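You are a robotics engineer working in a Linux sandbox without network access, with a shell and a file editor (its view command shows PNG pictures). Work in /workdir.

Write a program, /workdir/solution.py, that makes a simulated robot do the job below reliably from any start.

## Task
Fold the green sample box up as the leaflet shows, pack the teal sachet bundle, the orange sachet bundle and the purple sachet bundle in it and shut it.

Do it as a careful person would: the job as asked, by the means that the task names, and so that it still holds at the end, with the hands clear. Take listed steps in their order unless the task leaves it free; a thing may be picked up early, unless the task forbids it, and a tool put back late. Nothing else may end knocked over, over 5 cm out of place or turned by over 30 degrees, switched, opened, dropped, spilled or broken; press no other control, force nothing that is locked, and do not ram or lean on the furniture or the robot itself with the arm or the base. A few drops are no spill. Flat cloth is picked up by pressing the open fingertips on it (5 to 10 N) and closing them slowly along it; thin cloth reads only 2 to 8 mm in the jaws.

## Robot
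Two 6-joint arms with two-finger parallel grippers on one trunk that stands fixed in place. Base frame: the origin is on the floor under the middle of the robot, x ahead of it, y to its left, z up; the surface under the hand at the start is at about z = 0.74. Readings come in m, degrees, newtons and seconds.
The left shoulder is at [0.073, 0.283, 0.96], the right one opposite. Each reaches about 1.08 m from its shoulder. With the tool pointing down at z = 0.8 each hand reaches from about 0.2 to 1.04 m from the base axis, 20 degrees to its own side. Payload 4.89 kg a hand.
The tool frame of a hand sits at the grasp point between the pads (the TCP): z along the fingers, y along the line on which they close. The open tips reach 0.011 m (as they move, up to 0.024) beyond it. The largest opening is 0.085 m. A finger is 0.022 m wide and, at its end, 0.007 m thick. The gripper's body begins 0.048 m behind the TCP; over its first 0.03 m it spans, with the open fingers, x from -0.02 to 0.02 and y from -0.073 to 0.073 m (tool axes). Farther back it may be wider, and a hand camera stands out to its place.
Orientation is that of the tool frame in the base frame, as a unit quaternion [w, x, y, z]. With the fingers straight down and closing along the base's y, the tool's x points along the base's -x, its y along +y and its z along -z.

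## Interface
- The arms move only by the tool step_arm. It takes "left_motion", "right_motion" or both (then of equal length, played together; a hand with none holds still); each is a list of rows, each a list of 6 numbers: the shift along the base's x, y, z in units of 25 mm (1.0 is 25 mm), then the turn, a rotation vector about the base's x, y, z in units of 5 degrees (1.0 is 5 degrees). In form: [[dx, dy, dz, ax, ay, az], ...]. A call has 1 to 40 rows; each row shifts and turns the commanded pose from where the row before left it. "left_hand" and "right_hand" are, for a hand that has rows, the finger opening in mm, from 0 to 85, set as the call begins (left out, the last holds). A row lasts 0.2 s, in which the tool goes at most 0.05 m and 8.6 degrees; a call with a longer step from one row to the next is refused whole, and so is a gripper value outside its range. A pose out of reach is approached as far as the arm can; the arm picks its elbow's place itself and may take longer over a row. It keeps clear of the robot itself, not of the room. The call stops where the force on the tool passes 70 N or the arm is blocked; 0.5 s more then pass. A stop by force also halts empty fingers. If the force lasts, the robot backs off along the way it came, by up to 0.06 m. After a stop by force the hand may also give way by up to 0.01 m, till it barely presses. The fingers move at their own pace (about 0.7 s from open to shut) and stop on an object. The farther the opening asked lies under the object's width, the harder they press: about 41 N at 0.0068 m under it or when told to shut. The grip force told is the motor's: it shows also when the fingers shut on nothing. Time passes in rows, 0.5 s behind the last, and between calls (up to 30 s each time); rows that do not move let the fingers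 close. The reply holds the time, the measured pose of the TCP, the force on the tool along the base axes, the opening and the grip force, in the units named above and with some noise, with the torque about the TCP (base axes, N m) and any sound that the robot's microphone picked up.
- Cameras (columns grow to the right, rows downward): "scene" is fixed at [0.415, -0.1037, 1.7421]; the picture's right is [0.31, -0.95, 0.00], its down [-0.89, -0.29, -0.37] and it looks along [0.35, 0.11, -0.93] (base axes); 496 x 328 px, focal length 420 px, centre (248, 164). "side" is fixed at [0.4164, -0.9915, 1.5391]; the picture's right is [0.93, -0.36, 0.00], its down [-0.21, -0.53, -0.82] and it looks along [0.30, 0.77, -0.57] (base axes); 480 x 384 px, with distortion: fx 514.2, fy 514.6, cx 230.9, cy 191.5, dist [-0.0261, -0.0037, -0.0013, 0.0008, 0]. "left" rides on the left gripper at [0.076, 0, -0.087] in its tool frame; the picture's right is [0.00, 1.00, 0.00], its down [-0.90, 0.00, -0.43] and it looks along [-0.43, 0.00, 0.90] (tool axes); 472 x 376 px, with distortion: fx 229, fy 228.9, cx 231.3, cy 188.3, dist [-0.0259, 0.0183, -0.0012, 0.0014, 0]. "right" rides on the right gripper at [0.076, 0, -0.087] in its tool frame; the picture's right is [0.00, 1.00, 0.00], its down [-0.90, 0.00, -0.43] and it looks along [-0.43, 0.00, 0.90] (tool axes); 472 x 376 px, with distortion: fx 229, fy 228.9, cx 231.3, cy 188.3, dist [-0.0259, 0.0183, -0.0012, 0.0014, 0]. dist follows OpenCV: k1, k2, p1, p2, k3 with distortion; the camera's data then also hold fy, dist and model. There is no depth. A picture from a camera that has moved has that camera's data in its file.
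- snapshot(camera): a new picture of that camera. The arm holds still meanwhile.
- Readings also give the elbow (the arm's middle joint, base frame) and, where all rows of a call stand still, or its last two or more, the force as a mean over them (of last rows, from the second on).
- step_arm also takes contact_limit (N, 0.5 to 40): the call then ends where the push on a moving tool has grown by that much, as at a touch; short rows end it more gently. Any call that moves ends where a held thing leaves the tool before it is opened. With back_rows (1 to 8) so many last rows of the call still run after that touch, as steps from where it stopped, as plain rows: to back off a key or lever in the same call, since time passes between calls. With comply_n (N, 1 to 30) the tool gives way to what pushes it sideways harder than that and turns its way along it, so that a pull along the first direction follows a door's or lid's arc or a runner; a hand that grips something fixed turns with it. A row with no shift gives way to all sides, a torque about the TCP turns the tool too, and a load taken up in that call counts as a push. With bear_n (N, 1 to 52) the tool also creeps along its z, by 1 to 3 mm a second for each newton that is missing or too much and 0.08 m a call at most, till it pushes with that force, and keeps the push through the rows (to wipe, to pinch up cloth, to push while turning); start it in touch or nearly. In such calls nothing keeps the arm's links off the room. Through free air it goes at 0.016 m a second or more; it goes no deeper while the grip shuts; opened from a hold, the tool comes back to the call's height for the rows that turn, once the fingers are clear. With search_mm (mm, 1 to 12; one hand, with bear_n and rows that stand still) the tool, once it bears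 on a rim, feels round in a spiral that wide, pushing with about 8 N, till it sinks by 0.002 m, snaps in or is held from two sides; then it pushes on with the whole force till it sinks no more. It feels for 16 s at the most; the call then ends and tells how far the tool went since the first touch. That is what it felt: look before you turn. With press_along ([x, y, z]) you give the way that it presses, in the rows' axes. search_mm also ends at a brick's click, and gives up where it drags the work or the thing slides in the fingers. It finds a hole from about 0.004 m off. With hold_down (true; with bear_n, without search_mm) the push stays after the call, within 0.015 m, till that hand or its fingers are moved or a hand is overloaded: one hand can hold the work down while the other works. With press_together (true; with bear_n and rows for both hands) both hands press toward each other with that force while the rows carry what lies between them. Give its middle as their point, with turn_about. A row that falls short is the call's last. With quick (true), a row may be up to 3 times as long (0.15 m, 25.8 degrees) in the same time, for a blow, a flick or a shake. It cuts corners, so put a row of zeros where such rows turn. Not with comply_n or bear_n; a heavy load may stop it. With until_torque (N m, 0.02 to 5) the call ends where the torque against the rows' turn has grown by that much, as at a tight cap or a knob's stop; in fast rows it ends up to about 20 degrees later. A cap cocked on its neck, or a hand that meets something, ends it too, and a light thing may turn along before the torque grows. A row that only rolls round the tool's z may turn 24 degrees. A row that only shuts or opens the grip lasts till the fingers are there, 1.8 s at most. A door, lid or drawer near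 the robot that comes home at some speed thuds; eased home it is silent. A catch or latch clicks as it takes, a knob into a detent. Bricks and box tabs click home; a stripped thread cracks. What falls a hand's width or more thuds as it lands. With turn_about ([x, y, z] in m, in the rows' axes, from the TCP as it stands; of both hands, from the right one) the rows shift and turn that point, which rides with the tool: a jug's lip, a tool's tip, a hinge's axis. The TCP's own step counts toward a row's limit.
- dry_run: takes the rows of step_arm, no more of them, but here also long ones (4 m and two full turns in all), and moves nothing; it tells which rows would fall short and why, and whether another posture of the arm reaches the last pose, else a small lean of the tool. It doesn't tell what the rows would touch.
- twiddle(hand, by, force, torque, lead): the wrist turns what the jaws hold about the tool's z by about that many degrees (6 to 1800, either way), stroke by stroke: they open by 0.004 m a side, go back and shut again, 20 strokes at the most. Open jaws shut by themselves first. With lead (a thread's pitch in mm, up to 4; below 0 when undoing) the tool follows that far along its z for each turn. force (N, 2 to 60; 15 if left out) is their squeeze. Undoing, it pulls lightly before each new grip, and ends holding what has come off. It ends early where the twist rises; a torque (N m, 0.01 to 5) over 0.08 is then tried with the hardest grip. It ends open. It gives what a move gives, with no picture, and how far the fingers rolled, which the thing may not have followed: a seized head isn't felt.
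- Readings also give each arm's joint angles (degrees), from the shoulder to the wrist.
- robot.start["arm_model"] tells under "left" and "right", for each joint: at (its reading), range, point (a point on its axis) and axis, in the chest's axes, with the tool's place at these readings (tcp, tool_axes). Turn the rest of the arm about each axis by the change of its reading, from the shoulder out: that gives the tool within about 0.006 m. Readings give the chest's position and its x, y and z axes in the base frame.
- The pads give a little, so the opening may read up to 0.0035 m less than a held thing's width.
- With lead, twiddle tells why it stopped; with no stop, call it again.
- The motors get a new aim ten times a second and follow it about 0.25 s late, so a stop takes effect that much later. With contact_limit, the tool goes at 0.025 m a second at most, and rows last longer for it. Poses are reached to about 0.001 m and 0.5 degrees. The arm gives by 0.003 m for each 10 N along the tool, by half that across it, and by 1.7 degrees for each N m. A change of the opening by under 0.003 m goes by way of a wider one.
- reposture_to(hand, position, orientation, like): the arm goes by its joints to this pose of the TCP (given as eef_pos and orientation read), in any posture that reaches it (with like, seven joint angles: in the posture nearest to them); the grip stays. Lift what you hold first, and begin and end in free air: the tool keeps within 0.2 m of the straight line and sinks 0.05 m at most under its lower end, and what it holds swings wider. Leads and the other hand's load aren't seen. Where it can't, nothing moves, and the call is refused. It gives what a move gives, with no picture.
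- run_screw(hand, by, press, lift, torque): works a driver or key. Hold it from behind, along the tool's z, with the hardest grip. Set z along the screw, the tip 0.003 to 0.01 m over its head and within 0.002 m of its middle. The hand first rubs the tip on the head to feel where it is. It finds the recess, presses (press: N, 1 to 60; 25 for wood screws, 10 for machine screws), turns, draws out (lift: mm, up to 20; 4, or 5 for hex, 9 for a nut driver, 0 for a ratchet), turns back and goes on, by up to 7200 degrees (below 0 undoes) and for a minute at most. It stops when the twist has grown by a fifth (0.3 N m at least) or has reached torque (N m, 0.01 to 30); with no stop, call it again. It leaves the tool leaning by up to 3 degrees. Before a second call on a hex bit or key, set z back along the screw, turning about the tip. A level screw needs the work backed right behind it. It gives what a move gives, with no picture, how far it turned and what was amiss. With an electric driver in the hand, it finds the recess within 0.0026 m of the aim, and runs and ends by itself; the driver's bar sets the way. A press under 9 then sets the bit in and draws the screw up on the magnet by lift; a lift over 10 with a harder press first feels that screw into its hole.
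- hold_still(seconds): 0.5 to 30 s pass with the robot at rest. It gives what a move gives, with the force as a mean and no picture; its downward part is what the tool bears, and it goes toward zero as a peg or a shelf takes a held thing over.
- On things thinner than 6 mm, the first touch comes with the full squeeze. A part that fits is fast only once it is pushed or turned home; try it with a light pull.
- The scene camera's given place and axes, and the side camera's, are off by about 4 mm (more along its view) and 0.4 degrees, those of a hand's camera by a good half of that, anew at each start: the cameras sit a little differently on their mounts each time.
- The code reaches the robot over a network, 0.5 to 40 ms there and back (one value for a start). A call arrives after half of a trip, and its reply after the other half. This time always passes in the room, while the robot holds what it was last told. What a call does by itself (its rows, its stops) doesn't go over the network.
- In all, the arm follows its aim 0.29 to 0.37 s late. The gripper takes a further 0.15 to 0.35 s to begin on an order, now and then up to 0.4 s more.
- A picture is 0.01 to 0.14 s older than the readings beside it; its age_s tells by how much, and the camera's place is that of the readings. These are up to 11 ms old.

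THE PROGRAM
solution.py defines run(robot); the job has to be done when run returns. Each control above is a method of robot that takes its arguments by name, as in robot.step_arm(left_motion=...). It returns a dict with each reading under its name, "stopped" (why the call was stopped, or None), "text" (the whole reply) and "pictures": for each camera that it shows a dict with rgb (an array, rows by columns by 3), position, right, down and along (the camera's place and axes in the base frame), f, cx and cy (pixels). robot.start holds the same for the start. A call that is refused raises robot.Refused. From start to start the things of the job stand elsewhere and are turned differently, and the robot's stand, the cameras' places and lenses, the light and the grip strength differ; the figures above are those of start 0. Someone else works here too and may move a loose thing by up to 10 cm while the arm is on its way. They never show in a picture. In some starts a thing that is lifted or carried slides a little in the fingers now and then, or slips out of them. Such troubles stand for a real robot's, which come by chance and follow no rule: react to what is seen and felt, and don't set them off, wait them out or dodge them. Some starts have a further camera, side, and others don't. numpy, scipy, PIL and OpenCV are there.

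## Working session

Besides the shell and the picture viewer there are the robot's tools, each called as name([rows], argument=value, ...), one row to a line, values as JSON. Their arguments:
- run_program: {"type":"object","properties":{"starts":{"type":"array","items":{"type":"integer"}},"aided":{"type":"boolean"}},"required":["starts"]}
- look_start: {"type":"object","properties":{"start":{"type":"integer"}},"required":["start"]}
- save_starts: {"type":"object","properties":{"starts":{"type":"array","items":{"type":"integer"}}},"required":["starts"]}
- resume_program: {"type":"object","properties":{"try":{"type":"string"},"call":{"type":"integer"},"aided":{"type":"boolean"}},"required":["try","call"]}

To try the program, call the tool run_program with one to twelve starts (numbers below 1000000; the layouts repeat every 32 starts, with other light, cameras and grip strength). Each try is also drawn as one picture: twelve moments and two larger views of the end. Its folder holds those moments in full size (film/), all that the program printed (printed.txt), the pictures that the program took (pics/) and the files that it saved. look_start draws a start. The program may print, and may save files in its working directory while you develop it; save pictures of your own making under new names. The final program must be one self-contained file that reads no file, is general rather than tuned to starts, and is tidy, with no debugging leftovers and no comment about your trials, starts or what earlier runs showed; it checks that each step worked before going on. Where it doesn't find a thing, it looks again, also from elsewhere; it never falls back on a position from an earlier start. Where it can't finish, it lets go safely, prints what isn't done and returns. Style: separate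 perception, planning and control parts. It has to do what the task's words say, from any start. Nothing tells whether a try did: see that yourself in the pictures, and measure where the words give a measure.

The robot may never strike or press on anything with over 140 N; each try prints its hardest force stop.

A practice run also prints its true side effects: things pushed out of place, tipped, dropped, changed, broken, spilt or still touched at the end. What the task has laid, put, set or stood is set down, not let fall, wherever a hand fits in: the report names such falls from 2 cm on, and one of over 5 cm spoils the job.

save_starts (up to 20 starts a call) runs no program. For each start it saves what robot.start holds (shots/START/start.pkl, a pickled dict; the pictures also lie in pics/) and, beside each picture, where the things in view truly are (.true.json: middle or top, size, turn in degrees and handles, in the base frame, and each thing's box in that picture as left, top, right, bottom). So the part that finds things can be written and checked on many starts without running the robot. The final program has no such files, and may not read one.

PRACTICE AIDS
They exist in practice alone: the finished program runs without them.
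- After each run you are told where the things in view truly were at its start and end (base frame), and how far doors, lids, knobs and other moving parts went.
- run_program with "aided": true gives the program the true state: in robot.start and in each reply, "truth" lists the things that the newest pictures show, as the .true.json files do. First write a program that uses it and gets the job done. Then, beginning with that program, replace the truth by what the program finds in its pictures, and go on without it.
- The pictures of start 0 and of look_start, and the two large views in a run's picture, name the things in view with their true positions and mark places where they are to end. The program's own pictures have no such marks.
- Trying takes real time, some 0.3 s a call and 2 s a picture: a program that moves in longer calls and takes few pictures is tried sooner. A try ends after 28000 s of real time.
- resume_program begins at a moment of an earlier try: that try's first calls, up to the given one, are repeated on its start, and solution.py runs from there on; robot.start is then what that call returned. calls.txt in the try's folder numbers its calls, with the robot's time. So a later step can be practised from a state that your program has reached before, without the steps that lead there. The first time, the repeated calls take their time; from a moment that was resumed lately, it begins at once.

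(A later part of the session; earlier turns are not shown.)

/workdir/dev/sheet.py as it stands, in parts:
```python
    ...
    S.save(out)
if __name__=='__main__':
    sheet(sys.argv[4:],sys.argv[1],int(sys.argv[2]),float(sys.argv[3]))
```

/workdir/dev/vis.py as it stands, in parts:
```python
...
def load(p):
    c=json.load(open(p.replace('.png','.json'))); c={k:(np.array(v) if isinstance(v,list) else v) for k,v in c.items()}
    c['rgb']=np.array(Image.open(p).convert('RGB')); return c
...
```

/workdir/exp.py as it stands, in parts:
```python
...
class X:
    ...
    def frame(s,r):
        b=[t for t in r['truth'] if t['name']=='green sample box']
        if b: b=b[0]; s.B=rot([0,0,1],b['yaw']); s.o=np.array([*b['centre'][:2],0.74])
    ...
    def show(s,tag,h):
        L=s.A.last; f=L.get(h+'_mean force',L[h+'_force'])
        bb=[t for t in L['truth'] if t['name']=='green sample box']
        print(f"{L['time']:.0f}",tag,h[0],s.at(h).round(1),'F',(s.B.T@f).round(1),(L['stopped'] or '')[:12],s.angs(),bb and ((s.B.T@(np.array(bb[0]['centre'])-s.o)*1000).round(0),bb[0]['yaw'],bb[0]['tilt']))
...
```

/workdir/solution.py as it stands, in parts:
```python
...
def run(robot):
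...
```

```bash
cd /workdir; ls shots/22 shots/22/pics; cat shots/22/pics/000_scene.true.json | python3 -c "
import json,sys
d=json.load(sys.stdin)
for t in (d if isinstance(d,list) else d.get('things',d)): print(t)
"; python3 -c "
import pickle
s=pickle.load(open('shots/22/start.pkl','rb'))
print(s.keys())
print(s['text'])
print(s['arm_model'])
"
```

```text
shots/22:
pics
start.pkl

shots/22/pics:
000_left.json
000_left.png
000_left.true.json
000_right.json
000_right.png
000_right.true.json
000_scene.json
000_scene.png
000_scene.true.json
000_side.json
000_side.png
000_side.true.json
{'name': 'green sample box', 'centre': [0.752, -0.021, 0.741], 'size': [0.216, 0.103, 0.003], 'yaw': -67.0, 'tilt': 0, 'foot_top_z': [0.74, 0.743], 'box': [213, 164, 295, 250]}
{'name': 'teal sachet bundle', 'centre': [0.996, 0.259, 0.751], 'size': [0.069, 0.052, 0.022], 'yaw': 124.0, 'tilt': 0, 'foot_top_z': [0.74, 0.762], 'box': [103, 159, 136, 190]}
{'name': 'green sample box inside', 'top': [0.756, -0.02, 0.743], 'size': [0.172, 0.076], 'yaw': -67.0}
{'name': 'orange sachet bundle', 'centre': [0.826, 0.293, 0.751], 'size': [0.069, 0.052, 0.022], 'yaw': -156.0, 'tilt': 0, 'foot_top_z': [0.74, 0.762], 'box': [113, 219, 149, 253]}
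{'name': 'purple sachet bundle', 'centre': [0.91, -0.363, 0.751], 'size': [0.069, 0.052, 0.022], 'yaw': 117.0, 'tilt': 0, 'foot_top_z': [0.74, 0.762], 'box': [317, 91, 346, 119]}
{'name': 'green sample box left inner wall', 'centre': [0.675, 0.16, 0.741], 'handles': [[0.667, 0.178, 0.741]], 'moves': 'turns', 'axis': [0.92, 0.39, 0.0], 'pivot': [0.685, 0.135, 0.741], 'now': 0.0, 'shut_open': [90.0, 0.0], 'box': [185, 244, 227, 285]}
{'name': 'green sample box left wall top', 'centre': [0.686, 0.132, 0.741], 'moves': 'turns', 'axis': [0.92, 0.39, 0.0], 'pivot': [0.688, 0.129, 0.741], 'now': 0.0, 'shut_open': [90.0, 0.0], 'box': [198, 242, 229, 269]}
{'name': 'green sample box left front ear', 'centre': [0.631, 0.065, 0.741], 'handles': [[0.627, 0.083, 0.741]], 'moves': 'turns', 'axis': [0.92, 0.39, 0.0], 'pivot': [0.637, 0.044, 0.741], 'now': -0.0, 'shut_open': [90.0, 0.0], 'box': [235, 250, 261, 273]}
{'name': 'green sample box left outer wall', 'centre': [0.698, 0.104, 0.741], 'moves': 'turns', 'axis': [0.92, 0.39, 0.0], 'pivot': [0.709, 0.078, 0.741], 'now': -0.0, 'shut_open': [90.0, 0.0], 'box': [198, 225, 244, 268]}
{'name': 'green sample box left back ear', 'centre': [0.773, 0.126, 0.741], 'handles': [[0.763, 0.141, 0.741]], 'moves': 'turns', 'axis': [0.92, 0.39, 0.0], 'pivot': [0.784, 0.107, 0.741], 'now': 0.0, 'shut_open': [90.0, 0.0], 'box': [191, 211, 213, 236]}
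{'name': 'green sample box right front ear', 'centre': [0.731, -0.169, 0.741], 'handles': [[0.741, -0.183, 0.741]], 'moves': 'turns', 'axis': [-0.92, -0.39, 0.0], 'pivot': [0.72, -0.149, 0.741], 'now': -0.0, 'shut_open': [90.0, 0.0], 'box': [295, 176, 315, 198]}
{'name': 'green sample box right inner wall', 'centre': [0.829, -0.202, 0.741], 'handles': [[0.837, -0.22, 0.741]], 'moves': 'turns', 'axis': [-0.92, -0.39, 0.0], 'pivot': [0.819, -0.178, 0.741], 'now': 0.0, 'shut_open': [90.0, 0.0], 'box': [279, 136, 317, 169]}
{'name': 'green sample box right wall top', 'centre': [0.818, -0.175, 0.741], 'moves': 'turns', 'axis': [-0.92, -0.39, 0.0], 'pivot': [0.816, -0.171, 0.741], 'now': 0.0, 'shut_open': [90.0, 0.0], 'box': [277, 149, 307, 170]}
{'name': 'green sample box right outer wall', 'centre': [0.805, -0.146, 0.741], 'moves': 'turns', 'axis': [-0.92, -0.39, 0.0], 'pivot': [0.795, -0.121, 0.741], 'now': -0.0, 'shut_open': [90.0, 0.0], 'box': [265, 150, 307, 186]}
{'name': 'green sample box left lid wing', 'centre': [0.85, 0.148, 0.741], 'handles': [[0.853, 0.169, 0.741]], 'moves': 'turns', 'axis': [0.92, 0.39, 0.0], 'pivot': [0.856, 0.129, 0.741], 'now': 0.0, 'shut_open': [90.0, 0.0], 'box': [166, 188, 199, 212]}
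{'name': 'green sample box front wall', 'centre': [0.679, -0.052, 0.741], 'moves': 'turns', 'axis': [-0.39, 0.92, 0.0], 'pivot': [0.705, -0.041, 0.741], 'now': 0.0, 'shut_open': [90.0, 0.0], 'box': [245, 187, 311, 263]}
dict_keys(['stopped', 'text', 'time', 'left_eef_pos', 'left_orientation', 'left_force', 'left_moment', 'left_opening', 'left_grasp_force', 'left_joint angles', 'left_elbow', 'right_eef_pos', 'right_orientation', 'right_force', 'right_moment', 'right_opening', 'right_grasp_force', 'right_joint angles', 'right_elbow', 'chest position', 'chest axes', 'pictures', 'arm_model'])
time: 0.0
left_eef_pos: [0.5351, 0.2835, 0.9841]
left_orientation: [0.0, 0.0, 1.0, 0.0]
left_force: [0.0, 0.0, 0.2]
left_moment: [0.01, 0.01, 0.02]
left_opening: 0.0851
left_grasp_force: 0.1
left_joint angles: [0.3, 2.3, 0.0, 111.5, 113.9, 90.0, 0.3]
left_elbow: [0.0758, 0.4135, 1.3838]
right_eef_pos: [0.6772, -0.3381, 1.078]
right_orientation: [0.0, 0.0, 1.0, 0.0]
right_force: [0.0, -0.2, -0.7]
right_moment: [0.04, 0.01, 0.0]
right_opening: 0.0853
right_grasp_force: 0.1
right_joint angles: [-4.9, 16.3, 0.0, 80.8, 97.0, 90.0, -4.9]
right_elbow: [0.1795, -0.4258, 1.3696]
chest position: [-0.0, -0.0, 0.9601]
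chest axes: [[1.0, 0.0, 0.0], [0.0, 1.0, 0.0], [0.0, 0.0, 1.0]]
{'left': {'at': [0.3, 2.34, 0.0, 111.53, 113.86, 90.0, 0.3], 'range': [[-170.0, 170.0], [-95.0, 112.0], [0.0, 0.0], [2.0, 164.0], [-66.0, 273.0], [-170.0, 170.0], [-175.0, 175.0]], 'point': [[0.06, 0.42, 0.0], [0.0593, 0.282, 0.0], [0.0593, 0.282, 0.0], [0.0773, 0.4129, 0.4246], [0.4358, 0.411, 0.2661], [0.4351, 0.284, 0.2661], [0.5351, 0.2835, 0.1661]], 'axis': [[0.0, 0.0, -1.0], [0.0052, 1.0, 0.0], [0.0, 0.0, 0.0], [0.0052, 1.0, 0.0], [-0.0052, -1.0, 0.0], [1.0, -0.0052, -0.0001], [0.0001, 0.0, 1.0]], 'slides': [False, False, False, False, False, False, False], 'tcp': [0.5351, 0.2835, 0.024], 'tool_axes': [[-1.0, 0.0, 0.0001], [0.0, 1.0, 0.0], [-0.0001, 0.0, -1.0]]}, 'right': {'at': [-4.88, 16.25, 0.0, 80.79, 97.04, 90.0, -4.87], 'range': [[-170.0, 170.0], [-95.0, 112.0], [0.0, 0.0], [2.0, 164.0], [-66.0, 273.0], [-170.0, 170.0], [-175.0, 175.0]], 'point': [[0.06, -0.42, 0.0], [0.0717, -0.2825, 0.0], [0.0717, -0.2825, 0.0], [0.1791, -0.4231, 0.408], [0.5668, -0.4562, 0.36], [0.5776, -0.3297, 0.36], [0.6772, -0.3382, 0.26]], 'axis': [[0.0, 0.0, 1.0], [0.085, 0.9964, 0.0], [0.0, 0.0, 0.0], [0.085, 0.9964, 0.0], [-0.085, -0.9964, 0.0], [-0.9964, 0.085, 0.0001], [-0.0001, 0.0, -1.0]], 'slides': [False, False, False, False, False, False, False], 'tcp': [0.6772, -0.3382, 0.1179], 'tool_axes': [[-1.0, 0.0, 0.0001], [0.0, 1.0, 0.0], [-0.0001, 0.0, -1.0]]}}
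```

View /workdir/start0/pics/000_scene.png

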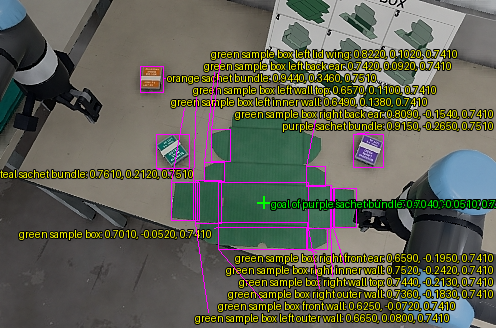

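View /workdir/shots/22/pics/000_side.png

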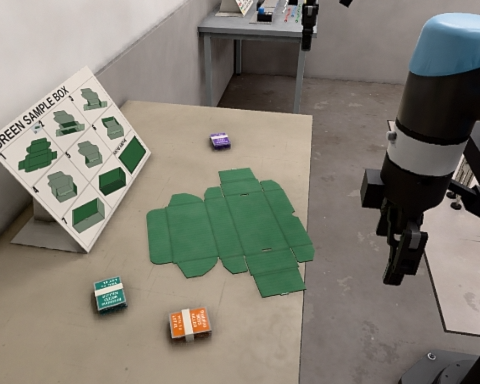

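```bash
cd /workdir; ls runs/016_start0 runs/016_start0/*/ | head -50; cat runs/016_start0/printed.txt; python3 -c "
import json
d=json.load(open('start0/pics/000_scene.json')); print(d)"; ls dev; ls pics | head
```

```text
runs/016_start0:
calls.txt
film
film.png
pics
printed.txt
solution.py

runs/016_start0/film/:
00_0s.png
01_16s.png
02_39s.png
03_56s.png
04_84s.png
05_103s.png
06_130s.png
07_156s.png
08_209s.png
09_295s.png
10_419s.png
11_476s.png

runs/016_start0/pics/:
188_side.json
188_side.png
196 dwell 0 reps 1 to 128.9 r [ 31.9 -59.1  72.1] F [-0.7  0.2 -0.5]  fw=78.1 (array([-2., 19.,  2.]), -72.0, 0)
214 dwell 5 reps 1 to 124.2 r [ 30.5 -58.8  73.5] F [-0.1  0.4 -1.1]  fw=78.1 (array([ 2., 18.,  2.]), -69.0, 0)
258 dwell 30 reps 1 to 120.8 r [ 28.7 -58.1  72. ] F [1.3 0.5 0. ]  fw=78.1 (array([-0., 16.,  2.]), -67.0, 0)
361 dwell 90 reps 1 to 116.5 r [ 31.2 -59.2  71.8] F [-0.8 -0.2  0.5]  fw=78.1 (array([-0.,  8.,  2.]), -66.0, 0)
389 dwell 0 reps 5 to 115.6 r [ 28.7 -59.8  71.5] F [-0.1  0.4 -0.7]  fw=78.1 (array([3., 6., 2.]), -66.0, 0)
419 wait r [ 28.5 -59.8  71.8] F [ 0.1  0.  -0. ]  fw=78.1 (array([3., 6., 2.]), -66.0, 0)
427 lift 90 0 r [ 29.3 -51.1  24.2] F [ 0.1 -0.4  2.5]  fw=89.9 (array([0., 0., 2.]), -66.0, 0)
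{'fw': 0.769, 'rfe': 0.768, 'row': 0.742, 'bw': 0.742, 'rwt': 0.742, 'lfe': 0.768, 'liw': 0.742, 'rbe': 0.742, 'lwt': 0.742, 'low': 0.742, 'riw': 0.742}
429 lift 90 20 r [ 31.1 -52.6  43.2] F [-0.1 -0.3 -0.1]  fw=85.8 (array([ 1., -2., 16.]), -66.0, 4)
{'fw': 0.788, 'rfe': 0.788, 'row': 0.758, 'bw': 0.751, 'liw': 0.754, 'rwt': 0.758, 'lfe': 0.785, 'lwt': 0.755, 'rbe': 0.753, 'low': 0.755, 'riw': 0.759}
431 lift 90 50 r [ 30.1 -49.9  72.5] F [-0.1 -0.2 -0.3]  fw=80.1 (array([ 1.,  1., 41.]), -66.0, 10)
{'fw': 0.817, 'rfe': 0.817, 'liw': 0.779, 'row': 0.782, 'bw': 0.768, 'lwt': 0.779, 'rwt': 0.782, 'lfe': 0.814, 'low': 0.779, 'rbe': 0.769, 'riw': 0.783}
434 lift 60 30 r [ 30.3 -63.8  50.4] F [-0.  -0.3 -0.4]  fw=54.3 (array([ 2., -1., 25.]), -66.0, 6)
{'fw': 0.794, 'rfe': 0.793, 'row': 0.765, 'liw': 0.766, 'lfe': 0.792, 'lwt': 0.766, 'rwt': 0.765, 'bw': 0.757, 'low': 0.765, 'rbe': 0.758, 'riw': 0.766}
436 lift 50 60 r [ 30.  -66.6  78.1] F [-0.1 -0.1 -0.8]  fw=48.8 (array([ 1., -0., 59.]), -66.0, 1)
{'fw': 0.821, 'rfe': 0.821, 'liw': 0.8, 'lwt': 0.799, 'row': 0.8, 'lfe': 0.82, 'low': 0.799, 'rwt': 0.8, 'bw': 0.797, 'lbe': 0.797, 'riw': 0.8}
441 down r [ 31.  -57.8  77.7] F [-0.1 -0.2 -0.2]  fw=78.1 lfe=-1.5 (array([0., 1., 2.]), -66.0, 0)
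451 slid r [ 36.9  24.6 -10.3] F [-0.9  1.3  4.2]  fw=77.9 (array([16., -7.,  1.]), -65.0, 0)
4 [ 0.    -0.017  0.   ]
459 slid r [-38.1  58.8 -10.2] F [0.6 0.2 2.8]  fw=77.8 lfe=-1.4 (array([-15.,   9.,   1.]), -66.0, 0)
10 [0.002 0.017 0.   ]
467 slid r [ 32.7  25.4 -11.3] F [-3.2  2.   8.6]  fw=77.7 lfe=-1.4 (array([ 22., -10.,   1.]), -65.0, 0)
20 [ 0.    -0.024  0.   ]
475 slid r [-34.2  58.5 -11.2] F [ 4.3 -3.6 15.8]  fw=77.6 lfe=-1.4 (array([-20.,  14.,   1.]), -66.0, 0)
35 [0.004 0.025 0.   ]
500.25404381752014
{'position': [0.415, -0.1037, 1.7421], 'right': [0.3082, -0.9513, 0.0], 'down': [-0.885, -0.2867, -0.3668], 'along': [0.3489, 0.113, -0.9303], 'f': 420.3, 'cx': 248.0, 'cy': 164.0, 'age_s': 0.028}
a.png
b.png
last.sh
s0_left.png
s0_right.png
s0_scene.png
s0_side.png
sheet.py
vis.py
```

```bash
cd /workdir; for g in egl osmesa; do MUJOCO_GL=$g timeout 30 python3 -c "
import mujoco
m=mujoco.MjModel.from_xml_string('<mujoco><worldbody><geom size=\"1\"/></worldbody></mujoco>'); d=mujoco.MjData(m)
r=mujoco.Renderer(m,100,100); r.update_scene(d); print('ok',r.render().shape)" 2>&1 | tail -1; done; which gcc cc g++ clang; python3 -c "import numba" 2>&1 | tail -1; python3 -V; cat runs/016_start0/calls.txt | head -5; python3 - <<'E'
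import json
for s in (0,22):
  for c in ('scene','side','left','right'):
    try: d=json.load(open(f'shots/{s}/pics/000_{c}.true.json'))
    except: continue
    for t in (d if isinstance(d,list) else d['things']):
        if 'box' in t['name'] and s==22 and c=='side': print(t)
E
```

```text
AttributeError: 'NoneType' object has no attribute 'eglQueryString'
AttributeError: 'NoneType' object has no attribute 'glGetError'
ModuleNotFoundError: No module named 'numba'
Python 3.13.15
1 2.4 s step_arm
2 3.2 s step_arm
3 5.1 s step_arm
4 5.9 s step_arm
5 7.6 s step_arm
{'name': 'green sample box', 'centre': [0.752, -0.021, 0.741], 'size': [0.216, 0.103, 0.003], 'yaw': -67.0, 'tilt': 0, 'foot_top_z': [0.74, 0.743], 'box': [224, 191, 290, 255]}
{'name': 'green sample box inside', 'top': [0.756, -0.02, 0.743], 'size': [0.172, 0.076], 'yaw': -67.0}
{'name': 'green sample box left inner wall', 'centre': [0.675, 0.16, 0.741], 'handles': [[0.667, 0.178, 0.741]], 'moves': 'turns', 'axis': [0.92, 0.39, 0.0], 'pivot': [0.685, 0.135, 0.741], 'now': 0.0, 'shut_open': [90.0, 0.0], 'box': [254, 269, 306, 298]}
{'name': 'green sample box left wall top', 'centre': [0.686, 0.132, 0.741], 'moves': 'turns', 'axis': [0.92, 0.39, 0.0], 'pivot': [0.688, 0.129, 0.741], 'now': 0.0, 'shut_open': [90.0, 0.0], 'box': [253, 267, 298, 277]}
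{'name': 'green sample box left front ear', 'centre': [0.631, 0.065, 0.741], 'handles': [[0.627, 0.083, 0.741]], 'moves': 'turns', 'axis': [0.92, 0.39, 0.0], 'pivot': [0.637, 0.044, 0.741], 'now': -0.0, 'shut_open': [90.0, 0.0], 'box': [291, 243, 315, 263]}
{'name': 'green sample box left outer wall', 'centre': [0.698, 0.104, 0.741], 'moves': 'turns', 'axis': [0.92, 0.39, 0.0], 'pivot': [0.709, 0.078, 0.741], 'now': -0.0, 'shut_open': [90.0, 0.0], 'box': [244, 248, 300, 276]}
{'name': 'green sample box left back ear', 'centre': [0.773, 0.126, 0.741], 'handles': [[0.763, 0.141, 0.741]], 'moves': 'turns', 'axis': [0.92, 0.39, 0.0], 'pivot': [0.784, 0.107, 0.741], 'now': 0.0, 'shut_open': [90.0, 0.0], 'box': [221, 255, 248, 275]}
{'name': 'green sample box right front ear', 'centre': [0.731, -0.169, 0.741], 'handles': [[0.741, -0.183, 0.741]], 'moves': 'turns', 'axis': [-0.92, -0.39, 0.0], 'pivot': [0.72, -0.149, 0.741], 'now': -0.0, 'shut_open': [90.0, 0.0], 'box': [260, 180, 282, 191]}
{'name': 'green sample box right inner wall', 'centre': [0.829, -0.202, 0.741], 'handles': [[0.837, -0.22, 0.741]], 'moves': 'turns', 'axis': [-0.92, -0.39, 0.0], 'pivot': [0.819, -0.178, 0.741], 'now': 0.0, 'shut_open': [90.0, 0.0], 'box': [218, 168, 256, 182]}
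{'name': 'green sample box right wall top', 'centre': [0.818, -0.175, 0.741], 'moves': 'turns', 'axis': [-0.92, -0.39, 0.0], 'pivot': [0.816, -0.171, 0.741], 'now': 0.0, 'shut_open': [90.0, 0.0], 'box': [221, 178, 256, 184]}
{'name': 'green sample box right outer wall', 'centre': [0.805, -0.146, 0.741], 'moves': 'turns', 'axis': [-0.92, -0.39, 0.0], 'pivot': [0.795, -0.121, 0.741], 'now': -0.0, 'shut_open': [90.0, 0.0], 'box': [220, 179, 262, 196]}
{'name': 'green sample box left lid wing', 'centre': [0.85, 0.148, 0.741], 'handles': [[0.853, 0.169, 0.741]], 'moves': 'turns', 'axis': [0.92, 0.39, 0.0], 'pivot': [0.856, 0.129, 0.741], 'now': 0.0, 'shut_open': [90.0, 0.0], 'box': [177, 256, 218, 279]}
{'name': 'green sample box front wall', 'centre': [0.679, -0.052, 0.741], 'moves': 'turns', 'axis': [-0.39, 0.92, 0.0], 'pivot': [0.705, -0.041, 0.741], 'now': 0.0, 'shut_open': [90.0, 0.0], 'box': [263, 189, 312, 248]}which: no gcc in (/usr/local/sbin:/usr/local/bin:/usr/sbin:/usr/bin:/sbin:/bin)
which: no cc in (/usr/local/sbin:/usr/local/bin:/usr/sbin:/usr/bin:/sbin:/bin)
which: no g++ in (/usr/local/sbin:/usr/local/bin:/usr/sbin:/usr/bin:/sbin:/bin)
which: no clang in (/usr/local/sbin:/usr/local/bin:/usr/sbin:/usr/bin:/sbin:/bin)
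```

```bash
mkdir -p /workdir/dev && cd /workdir && python3 - <<'E'
import json,glob
S=set()
for s in range(32):
    for f in glob.glob(f'shots/{s}/pics/*.true.json'):
        d=json.load(open(f))
        for t in (d if isinstance(d,list) else d['things']):
            if 'size' in t: S.add((t['name'],tuple(t['size'])))
print(S)
E
cat > dev/mock.py <<'E'
"""Own rough stand-in for the simulator: blank + two floating grippers."""
import numpy as np, mujoco, cv2, copy
from scipy.spatial.transform import Rotation as Rot
from scipy.spatial import ConvexHull
Z0=0.74
def rot(axis,deg):
    a=np.array(axis,float); return Rot.from_rotvec(a/np.linalg.norm(a)*np.radians(deg)).as_matrix()
def wq(R):
    q=Rot.from_matrix(R).as_quat(); return np.array([q[3],q[0],q[1],q[2]])
DOWN=np.diag([-1.,1,-1])
def rectp(x0,x1,y0,y1): return [(x0,y0),(x1,y0),(x1,y1),(x0,y1)]
PAN={'base':(None,None,None,0,[rectp(-100,100,-51.5,51.5),rectp(-108.3,108.3,10,51.5),rectp(-108.3,108.3,-51.5,-10)]),
 'front':('base',(0,-51.5),(-1,0),210,[rectp(-105,105,-106.5,-51.5)]),
 'back':('base',(0,51.5),(1,0),210,[rectp(-105,105,51.5,106.5)]),
 'lid':('back',(0,106.5),(1,0),194,[rectp(-97,97,106.5,206.1)]),
 'flap':('lid',(0,206.1),(1,0),186,[[(-93,206.1),(93,206.1),(93,236),(87,250),(73,256),(-73,256),(-87,250),(-93,236)]])}
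for n,s in(('right',1),('left',-1)):
    m=lambda P:[(s*x,y) for x,y in P]
    for w,t in(('front',-1),('back',1)):
        PAN[f'{n} {w} ear']=(w,(s*105,0),(0,-s),49,[m([(105,t*55),(153,t*55),(153,t*90),(128,t*104),(105,t*104)])])
    PAN[f'{n} outer']=('base',(s*108.3,0),(0,-s),105,[m(rectp(108.3,163.4,-52.5,52.5))])
    PAN[f'{n} top']=(f'{n} outer',(s*163.4,0),(0,-s),97,[m(rectp(163.4,170,-48.5,48.5))])
    PAN[f'{n} inner']=(f'{n} top',(s*170,0),(0,-s),97,[m([(170,-48.5),(223,-46),(223,46),(170,48.5)])])
    PAN[f'{n} wing']=('lid',(s*97,0),(0,-s),91,[m([(97,109),(112,114),(125,126),(135,139),(144,152),(144,185),(97,200)])])
HINGES=[k for k in PAN if k!='base']
def tipz(w): return np.interp(w,[0,.02,.04,.06,.085],[.024,.024,.0224,.019,.0109])
class Refused(Exception): pass
class Mock:
    Refused=Refused
    def __init__(s,box=(0.69,0,-90),edge=0.625,bundles=(),seed=0,mu=0.45,noise=1.0,latch=True,my=0.2):
        s.rng=np.random.default_rng(seed); s.noise=noise; s.edge=edge; s.use_latch=latch
        meshes=[]; 
        def mesh(V):
            meshes.append(np.array(V,float)/1000); return f'm{len(meshes)-1}'
        def body(n):
            par,pv,ax,L,polys=PAN[n]
            x=f'<body name="{n}"'+(f' pos="{box[0]} {box[1]} {Z0+0.0015}" euler="0 0 {box[2]}"><freejoint name="box"/>' if par is None else
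               f'><joint name="{n}" pos="{pv[0]/1000} {pv[1]/1000} 0" axis="{ax[0]} {ax[1]} 0" range="-60 135" damping="{0.004*L/210}" armature="2e-5" stiffness="1" solreflimit="0.004 1" solimplimit="0.99 0.999 0.001"/>')
            for P in polys: x+=f'<geom type="mesh" mesh="{mesh([(a,b,c) for a,b in P for c in(-1.5,1.5)])}" density="215" friction="{mu}" rgba=".2 .6 .3 1" contype="1" conaffinity="7"/>'
            for k in PAN:
                if PAN[k][0]==n: x+=body(k)
            return x+'</body>'
        B=body('base'); H=''; EQ=''; ACT=''
        def prism(yz,hx): return [(x,y,z) for y,z in yz for x in(-hx,hx)]
        for h,y in(('left',.3),('right',-.3)):
            ct=f'contype="{8 if h=="left" else 16}" conaffinity="{7+(16 if h=="left" else 8)}" friction="{mu}" density="0"'
            H+=f'<body name="{h}_aim" mocap="true" pos="0.6 {y} 1.02" quat="0 0 1 0"/><body name="{h}_hand" pos="0.6 {y} 1.02" quat="0 0 1 0" gravcomp="1"><freejoint/><inertial pos="0 0 0" mass="2" diaginertia="0.02 0.02 0.02"/>'
            G=[prism([(-37,-48),(37,-48),(62,-60),(-62,-60),(62,-72),(-62,-72),(38,-92),(-38,-92)],20),
               prism([(24,-25),(30,-25),(62,-62),(50,-62)],14),prism([(-24,-25),(-30,-25),(-62,-62),(-50,-62)],14),
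               [(40*np.cos(a),40*np.sin(a),z) for a in np.arange(12)*np.pi/6 for z in(-88,-290)],
               [(x,y_,z) for x in(65,102) for y_ in(-22,22) for z in(-78,-118)],[(x,y_,z) for x in(30,70) for y_ in(-15,15) for z in(-108,-124)],
               [(x,y_,z) for x in(-27,-55) for y_ in(-22,22) for z in(-75,-124)]]
            for i,V in enumerate(G): H+=f'<geom name="{h}_body{i}" type="mesh" mesh="{mesh(V)}" {ct} rgba=".35 .35 .4 1"/>'
            for j,t in enumerate((1,-1)):
                H+=f'<body name="{h}_f{j}" gravcomp="1"><inertial pos="0 0 0" mass="0.1" diaginertia="1e-4 1e-4 1e-4"/><joint name="{h}_y{j}" type="slide" axis="0 {t} 0" range="0 0.0425" damping="40" armature="0.3"/><joint name="{h}_z{j}" type="slide" axis="0 0 1" armature="0.3"/>'
                F=[prism([(t*a,24-b) for a,b in[(0,0),(4,0),(6.5,1.3),(9,4),(12,8),(12,37),(0,37)]],11),prism([(t*a,24-b) for a,b in[(4,37),(13,34),(28,45),(30,68),(8,68)]],13)]
                for i,V in enumerate(F): H+=f'<geom name="{h}_fin{j}{i}" type="mesh" mesh="{mesh(V)}" {ct} rgba=".2 .2 .2 1"/>'
                H+='</body>'
                EQ+=f'<joint joint1="{h}_z{j}" joint2="{h}_y{j}" polycoef="0 0.08 -4 -120 0" solref="0.004 1" solimp="0.99 0.999 0.001"/>'
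            EQ+=f'<joint joint1="{h}_y0" joint2="{h}_y1" solref="0.004 1" solimp="0.99 0.999 0.001"/>'
            ACT+=f'<position name="{h}" joint="{h}_y0" kp="24000" forcerange="-82 82"/>'
            EQ+=f'<weld body1="{h}_aim" body2="{h}_hand" solref="-2000 -90" solimp="0.9 0.9 0.001"/>'
            H+='</body>'
        for n in('left','right'):
            for k in('outer','top','inner'): EQ+=f'<joint name="latch {n} {k}" joint1="{n} {k}" polycoef="1.5708 0 0 0 0" active="false" solref="0.02 1"/>'
        U=''
        for i,(x,y,a) in enumerate(bundles):
            U+=f'<body name="b{i}" pos="{x} {y} {Z0+.011}" euler="0 0 {a}"><freejoint/><geom type="mesh" mesh="{mesh([(a_,b_,c_) for a_ in(-34.5,34.5) for b_ in(-26,26) for c_ in(-11,11)])}" mass="0.03" friction="{mu}" contype="2" conaffinity="7" rgba="{["0 .6 .6",".9 .5 .1",".5 .2 .7"][i]} 1"/></body>'
        s.nb=len(bundles)
        T=f'<geom name="table" type="box" pos="{edge+.35} 0 {Z0-.02}" size=".35 .7 .02" friction="{mu}" contype="4" conaffinity="3" rgba=".8 .75 .65 1"/>'
        A=''.join(f'<mesh name="m{i}" vertex="{" ".join(map(str,V.ravel()))}"/>' for i,V in enumerate(meshes))
        xml=f'<mujoco><option timestep="0.002" integrator="implicitfast" cone="elliptic" impratio="10"><flag multiccd="enable"/></option><default><geom solref="0.005 1" solimp="0.99 0.999 0.0005"/></default><asset>{A}</asset><worldbody>{T}{B}{H}{U}</worldbody><equality>{EQ}</equality><actuator>{ACT}</actuator></mujoco>'
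        s.m=m=mujoco.MjModel.from_xml_string(xml); s.d=d=mujoco.MjData(m)
        s.jid=np.array([m.joint(n).id for n in HINGES]); s.qa=m.jnt_qposadr[s.jid]
        s.My=np.array([PAN[n][3] for n in HINGES])/210*my; s.tmax=np.full(len(HINGES),np.radians(14))
        s.cmd={}; s.open={}; s.gcur={}; s.hg={}; s.off={}; s.press={}
        for h,y in(('left',.3),('right',-.3)):
            s.cmd[h]=[np.array([.6,y,1.02]),DOWN.copy()]; s.open[h]=s.gcur[h]=.085; s.off[h]=np.zeros(3); s.press[h]=None
            for j in(0,1): d.joint(f'{h}_y{j}').qpos=.0425; d.joint(f'{h}_z{j}').qpos=-.013
            s.hg[h]=np.array([m.geom(g).name.startswith(h+'_') for g in range(m.ngeom)])
        for e in range(m.neq):
            if m.eq_type[e]==mujoco.mjtEq.mjEQ_WELD: m.eq_solref[e]=[-200,-12]
        s.hulls={}; s.film=[]; s.film_dt=None; s.tf=0; s.hits={}; s.sounds=[]; s.fmax=0; s.tag=''
        s._run(0.2); s.start=s._reply()
    def save(s):
        return dict(q=s.d.qpos.copy(),v=s.d.qvel.copy(),t=s.d.time,eq=s.d.eq_active.copy(),**{k:copy.deepcopy(getattr(s,k)) for k in('tmax','cmd','open','gcur','off','press')})
    def load(s,S):
        s.d.qpos[:]=S['q']; s.d.qvel[:]=S['v']; s.d.time=S['t']; s.d.eq_active[:]=S['eq']
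        for k in('tmax','cmd','open','gcur','off','press'): setattr(s,k,copy.deepcopy(S[k]))
        s._run(0.1); s.start=s._reply()
    def _tick(s):
        m,d=s.m,s.d
        s.tmax=np.maximum(s.tmax,d.qpos[s.qa]); rest=0.63*(s.tmax-np.radians(14))
        m.qpos_spring[s.qa]=rest; m.jnt_stiffness[s.jid]=s.My/(s.tmax-rest)
        for i,h in enumerate(('left','right')):
            d.mocap_pos[i]=s.cmd[h][0]+s.off[h]; q=np.zeros(4); mujoco.mju_mat2Quat(q,s.cmd[h][1].ravel()); d.mocap_quat[i]=q
            s.gcur[h]+=np.clip((s.open[h] if s.open[h]>0 else -0.007)-s.gcur[h],-.0012,.0012); d.ctrl[i]=s.gcur[h]/2
        mujoco.mj_step(m,d,5)
    def _slow(s):
        d,m=s.d,s.m
        if s.use_latch:
            for n in('left','right'):
                a=np.degrees([d.joint(f'{n} {k}').qpos[0] for k in('outer','top','inner')])
                Rb=d.body('base').xmat.reshape(3,3); sg=1 if n=='right' else -1; b=d.body(f'{n} inner')
                t=Rb.T@(b.xpos+b.xmat.reshape(3,3)@[sg*.223,0,0]-d.body('base').xpos)
                if abs(t[0]*sg-.103)<.003 and t[2]<.006 and abs(a[0]-90)<8 and not d.eq_active[m.eq(f'latch {n} top').id]:
                    for k in('outer','top','inner'): d.eq_active[m.eq(f'latch {n} {k}').id]=1
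                    s.sounds.append('click')
        F={h:np.zeros(3) for h in s.hg}; f6=np.zeros(6)
        g=d.contact.geom
        for h in s.hg:
            for i in np.nonzero(s.hg[h][g[:,0]]!=s.hg[h][g[:,1]])[0]:
                mujoco.mj_contactForce(m,d,i,f6); c=d.contact[i]; w=s.hg[h][g[i,1]]
                F[h]+=(1 if w else -1)*c.frame.reshape(3,3).T@f6[:3]
                me,ot=m.geom(g[i,1 if w else 0]),m.geom(g[i,0 if w else 1])
                if not(me.name[-5:] in('fin00','fin10')) or ot.name:
                    k=(s.tag,me.name,ot.name or m.body(ot.bodyid[0]).name); s.hits[k]=max(s.hits.get(k,0),round(f6[0],1))
            s.fmax=max(s.fmax,np.linalg.norm(F[h]))
        s.F=F
        if s.film_dt and d.time>=s.tf: s.tf=d.time+s.film_dt; s.film.append((d.time,s.tag,d.geom_xpos.copy(),d.geom_xmat.copy(),s.angles()))
    def _run(s,T,bear=None):
        for i in range(max(1,int(round(T/0.05)))):
            for _ in range(5): s._tick()
            s._slow()
            for h,p in s.press.items():
                if p: s.cmd[h][0]=s.cmd[h][0]+p[1]*np.clip((p[0]+s.F[h]@p[1])*0.002,-.02,.02)*0.05
    def angles(s): return dict(zip(HINGES,np.degrees(s.d.qpos[s.qa])))
    def state(s):
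        b=s.d.body('base'); return b.xpos.copy(),b.xmat.reshape(3,3).copy(),s.angles()
    def bundles(s): return [(s.d.body(f'b{i}').xpos.copy(),s.d.body(f'b{i}').xmat.reshape(3,3).copy()) for i in range(s.nb)]
    def _reply(s,stopped=None):
        r=dict(stopped=stopped,time=s.d.time,text=' '.join(s.sounds),pictures={}); s.sounds=[]
        for i,h in enumerate(('left','right')):
            b=s.d.body(h+'_hand'); r[h+'_eef_pos']=b.xpos.copy(); r[h+'_orientation']=b.xquat.copy()
            r[h+'_force']=s.F[h]+s.rng.normal(0,.5,3); r[h+'_mean force']=s.F[h]+s.rng.normal(0,.15,3)
            r[h+'_opening']=2*s.d.joint(h+'_y0').qpos[0]; r[h+'_grasp_force']=abs(s.d.actuator_force[i])/2
        return r
    def step_arm(s,left_motion=None,right_motion=None,left_hand=None,right_hand=None,contact_limit=None,bear_n=None,hold_down=False,press_along=None):
        M={h:np.array(x,float) for h,x in(('left',left_motion),('right',right_motion)) if x is not None}
        for h,g in(('left',left_hand),('right',right_hand)):
            if g is not None: assert h in M and 0<=g<=85; s.open[h]=g/1000
        n=len(next(iter(M.values()))); assert 1<=n<=40
        E={}
        for h,x in M.items():
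            assert len(x)==n and np.linalg.norm(x[:,:3],axis=1).max()<=2.0001 and np.linalg.norm(x[:,3:],axis=1).max()<=1.7201
            L=np.linalg.norm(x[:,:3],axis=1).sum()*.025
            E[h]=(s.rng.normal(0,s.noise*(.0002+.0006*min(1,L/.1)),3)-s.off[h])/n if L>0 else np.zeros(3)
            s.press[h]=None
            if bear_n: a=np.array(press_along,float) if press_along is not None else s.cmd[h][1][:,2]; s.press[h]=(bear_n,a/np.linalg.norm(a))
        F0={h:s.F[h].copy() for h in M}; stopped=None
        for i in range(n):
            T=0.2
            if contact_limit: T=max(T,max(np.linalg.norm(x[i,:3]) for x in M.values()))
            k=int(np.ceil(T/0.05-1e-6))
            dR={h:Rot.from_rotvec(np.radians(x[i,3:]*5)/k/5).as_matrix() for h,x in M.items()}
            for j in range(k):
                for _ in range(5):
                    for h,x in M.items():
                        s.cmd[h]=[s.cmd[h][0]+x[i,:3]*.025/k/5,dR[h]@s.cmd[h][1]]; s.off[h]=s.off[h]+E[h]/k/5
                    s._tick()
                s._slow()
                for h,p in s.press.items():
                    if p: s.cmd[h][0]=s.cmd[h][0]+p[1]*np.clip((p[0]+s.F[h]@p[1])*0.002,-.02,.02)*0.05
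                for h,x in M.items():
                    v=x[i,:3]; nv=np.linalg.norm(v)
                    if np.linalg.norm(s.F[h])>70: stopped='force'
                    if contact_limit and nv>0 and -(s.F[h]-F0[h])@v/nv>contact_limit: stopped='touch'
                if stopped: break
            if stopped: break
        if stopped:
            for h in M: s.cmd[h][0]=s.d.body(h+'_hand').xpos-s.off[h]
        s._run(0.5)
        if not hold_down:
            for h in M: s.press[h]=None
        return s._reply(stopped)
    def hold_still(s,seconds): s._run(seconds); return s._reply()
    # ---- drawing
    def faces(s,g):
        if g not in s.hulls:
            m=s.m
            if m.geom_type[g]==mujoco.mjtGeom.mjGEOM_BOX: V=np.array([(a,b,c) for a in(-1,1) for b in(-1,1) for c in(-1,1)])*m.geom_size[g]
            else: i=m.geom_dataid[g]; V=m.mesh_vert[m.mesh_vertadr[i]:][:m.mesh_vertnum[i]].astype(float)
            Fs=[]; eqs=[]
            for e in ConvexHull(V).equations:
                if any(np.abs(e-q).max()<1e-3 for q in eqs): continue
                eqs.append(e); P=V[np.abs(V@e[:3]+e[3])<2e-5]; c=P.mean(0); u=P[0]-c; v=np.cross(e[:3],u)
                Fs.append((e[:3],P[np.argsort(np.arctan2((P-c)@v,(P-c)@u))]))
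            s.hulls[g]=Fs
        return s.hulls[g]
    def draw(s,fr=None,az=200,el=25,c=None,scale=900,size=(400,300)):
        xp,xm=(fr[2],fr[3]) if fr else (s.d.geom_xpos,s.d.geom_xmat)
        c=np.array(c) if c is not None else xp[1]+[0,0,.07]
        a,e=np.radians([az,el]); w=np.array([np.cos(a)*np.cos(e),np.sin(a)*np.cos(e),np.sin(e)]); u=np.array([-np.sin(a),np.cos(a),0]); v=np.cross(u,w)
        C=np.array([u,v,w]); W,H=size; img=np.full((H,W,3),235,np.uint8); zb=np.full((H,W),-9.)
        for g in range(s.m.ngeom):
            R=C@xm[g].reshape(3,3); t=C@(xp[g]-c)
            for n,P in s.faces(g):
                n=R@n
                if n[2]<0.02: continue
                Q=P@R.T+t; q=Q[:,:2]*scale+[W/2,H/2]; x0,y0=np.clip(np.floor(q.min(0)).astype(int)-1,0,[W,H]); x1,y1=np.clip(np.ceil(q.max(0)).astype(int)+2,0,[W,H])
                if x1<=x0 or y1<=y0: continue
                mk=np.zeros((y1-y0,x1-x0),np.uint8); pq=np.round((q-[x0,y0])*16).astype(np.int32); cv2.fillPoly(mk,[pq],1,shift=4); cv2.polylines(mk,[pq],True,2,1,shift=4)
                X,Y=np.meshgrid((np.arange(x0,x1)-W/2)/scale,(np.arange(y0,y1)-H/2)/scale)
                z=np.clip((n@Q[0]-n[0]*X-n[1]*Y)/n[2],Q[:,2].min(),Q[:,2].max()); ok=(mk>0)&(z>zb[y0:y1,x0:x1]); zb[y0:y1,x0:x1][ok]=z[ok]
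                col=np.clip(s.m.geom_rgba[g,:3]*255*(0.7+0.6*abs(n@[.35,-.5,.79])),0,255)
                if s.hg['left'][g]: col=np.clip(col*[1,1,1.6]+20,0,255)
                if s.hg['right'][g]: col=np.clip(col*[1.6,1,1]+20,0,255)
                img[y0:y1,x0:x1][ok]=col; img[y0:y1,x0:x1][ok&(mk==2)]=col*.6
        if fr: cv2.putText(img,f'{fr[0]:.0f} {fr[1]}',(3,12),0,.4,(0,0,0),1)
        return img
    def sheet(s,path,n=12,cols=4,t0=0,t1=1e9,**kw):
        F=[f for f in s.film if t0<=f[0]<=t1]; I=[s.draw(F[int(i)],**kw) for i in np.linspace(0,len(F)-1,n)]
        cv2.imwrite(path,np.vstack([np.hstack(I[i:i+cols]) for i in range(0,n,cols)])[...,::-1])
if __name__=='__main__':
    import time; t=time.time(); r=Mock(); r.film_dt=.5; print(sum(r.m.body_mass[1:18]))
    r.step_arm(left_motion=[[.3,-1,-.8,0,0,0]]*12,left_hand=0); print(r._reply()['left_eef_pos'],r._reply()['left_opening'])
    x=r.step_arm(left_motion=[[0,0,-.1,0,0,0]]*12,contact_limit=3); print(x['left_eef_pos'],x['left_force'],r.cmd['left'][0])
    x=r.step_arm(left_motion=[[0]*6]*5,bear_n=30,hold_down=True); print(x['left_eef_pos'],x['left_force'],r.cmd['left'][0]+r.off['left'])
    print(r.d.time,time.time()-t); r.sheet('/workdir/dev/a.png',4)
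E
python3 dev/mock.py
```

```text
{('green sample box', (0.216, 0.103, 0.003)), ('orange sachet bundle', (0.069, 0.052, 0.022)), ('teal sachet bundle', (0.069, 0.052, 0.022)), ('green sample box inside', (0.172, 0.076)), ('purple sachet bundle', (0.069, 0.052, 0.022))}
0.0825464578458179
[6.88055129e-01 1.13923397e-04 7.79235262e-01] -0.002657245264850632
[ 6.88739246e-01 -1.01994216e-04  7.66895624e-01] [-0.64288296  0.1971874   0.23269872] [ 6.89957589e-01 -6.18063419e-06  7.67315152e-01]
[ 6.88755479e-01 -1.01377039e-04  7.66861066e-01] [ 0.88899571  0.65355788 30.32074674] [ 6.88739627e-01 -1.01766117e-04  7.59929915e-01]
6.199999999999539 3.112441301345825
```

```bash
cd /workdir && sed -i 's/\[-200,-12\]/[-130,-12]/; s/density="215"/density="183"/' dev/mock.py && python3 - <<'E'
import sys,time; sys.path.insert(0,'dev')
from mock import *
t=time.time(); r=Mock(); print(time.time()-t, r.d.ncon, r.d.nefc, r.d.solver_niter)
import cProfile
cProfile.run("r._run(5)",sort='tottime',filename='/tmp/p'); import pstats; pstats.Stats('/tmp/p').sort_stats('tottime').print_stats(6)
from collections import Counter
print(Counter((r.m.body(r.m.geom_bodyid[a]).name,r.m.body(r.m.geom_bodyid[b]).name) for a,b in r.d.contact.geom))
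for cone in (0,1):
  for jac in (0,1):
    r.m.opt.cone=cone; r.m.opt.jacobian=jac; t=time.time(); mujoco.mj_step(r.m,r.d,1000); print(cone,jac,time.time()-t,r.d.solver_niter[:3])
E
```

```text
0.1029520034790039 72 234 [1 1 1 0 0 0 0 0 0 0 0 0 0 0 0 0 0 0 0 0]
Mon Dec 21 17:32:04 2026    /tmp/p

         13803 function calls in 1.190 seconds

   Ordered by: internal time
   List reduced from 26 to 6 due to restriction <6>

   ncalls  tottime  percall  cumtime  percall filename:lineno(function)
      500    1.030    0.002    1.030    0.002 {built-in method mujoco._functions.mj_step}
      500    0.104    0.000    1.180    0.002 /workdir/dev/mock.py:91(_tick)
     1000    0.009    0.000    0.009    0.000 {built-in method mujoco._functions.mju_mat2Quat}
     1000    0.008    0.000    0.021    0.000 {method 'clip' of 'numpy.generic' objects}


Counter({('world', 'base'): 8, ('world', 'front'): 4, ('world', 'back'): 4, ('world', 'lid'): 4, ('world', 'flap'): 4, ('world', 'right wing'): 4, ('world', 'left wing'): 4, ('world', 'right back ear'): 4, ('world', 'left back ear'): 4, ('world', 'right outer'): 4, ('world', 'right inner'): 4, ('world', 'left outer'): 4, ('world', 'left inner'): 4, ('world', 'right front ear'): 2, ('world', 'left front ear'): 2})
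0 0 0.5357940196990967 [11  1  1]
0 1 0.5131385326385498 [13  0  0]
1 0 0.882028341293335 [15  1  1]
1 1 0.472123384475708 [5 1 1]
```

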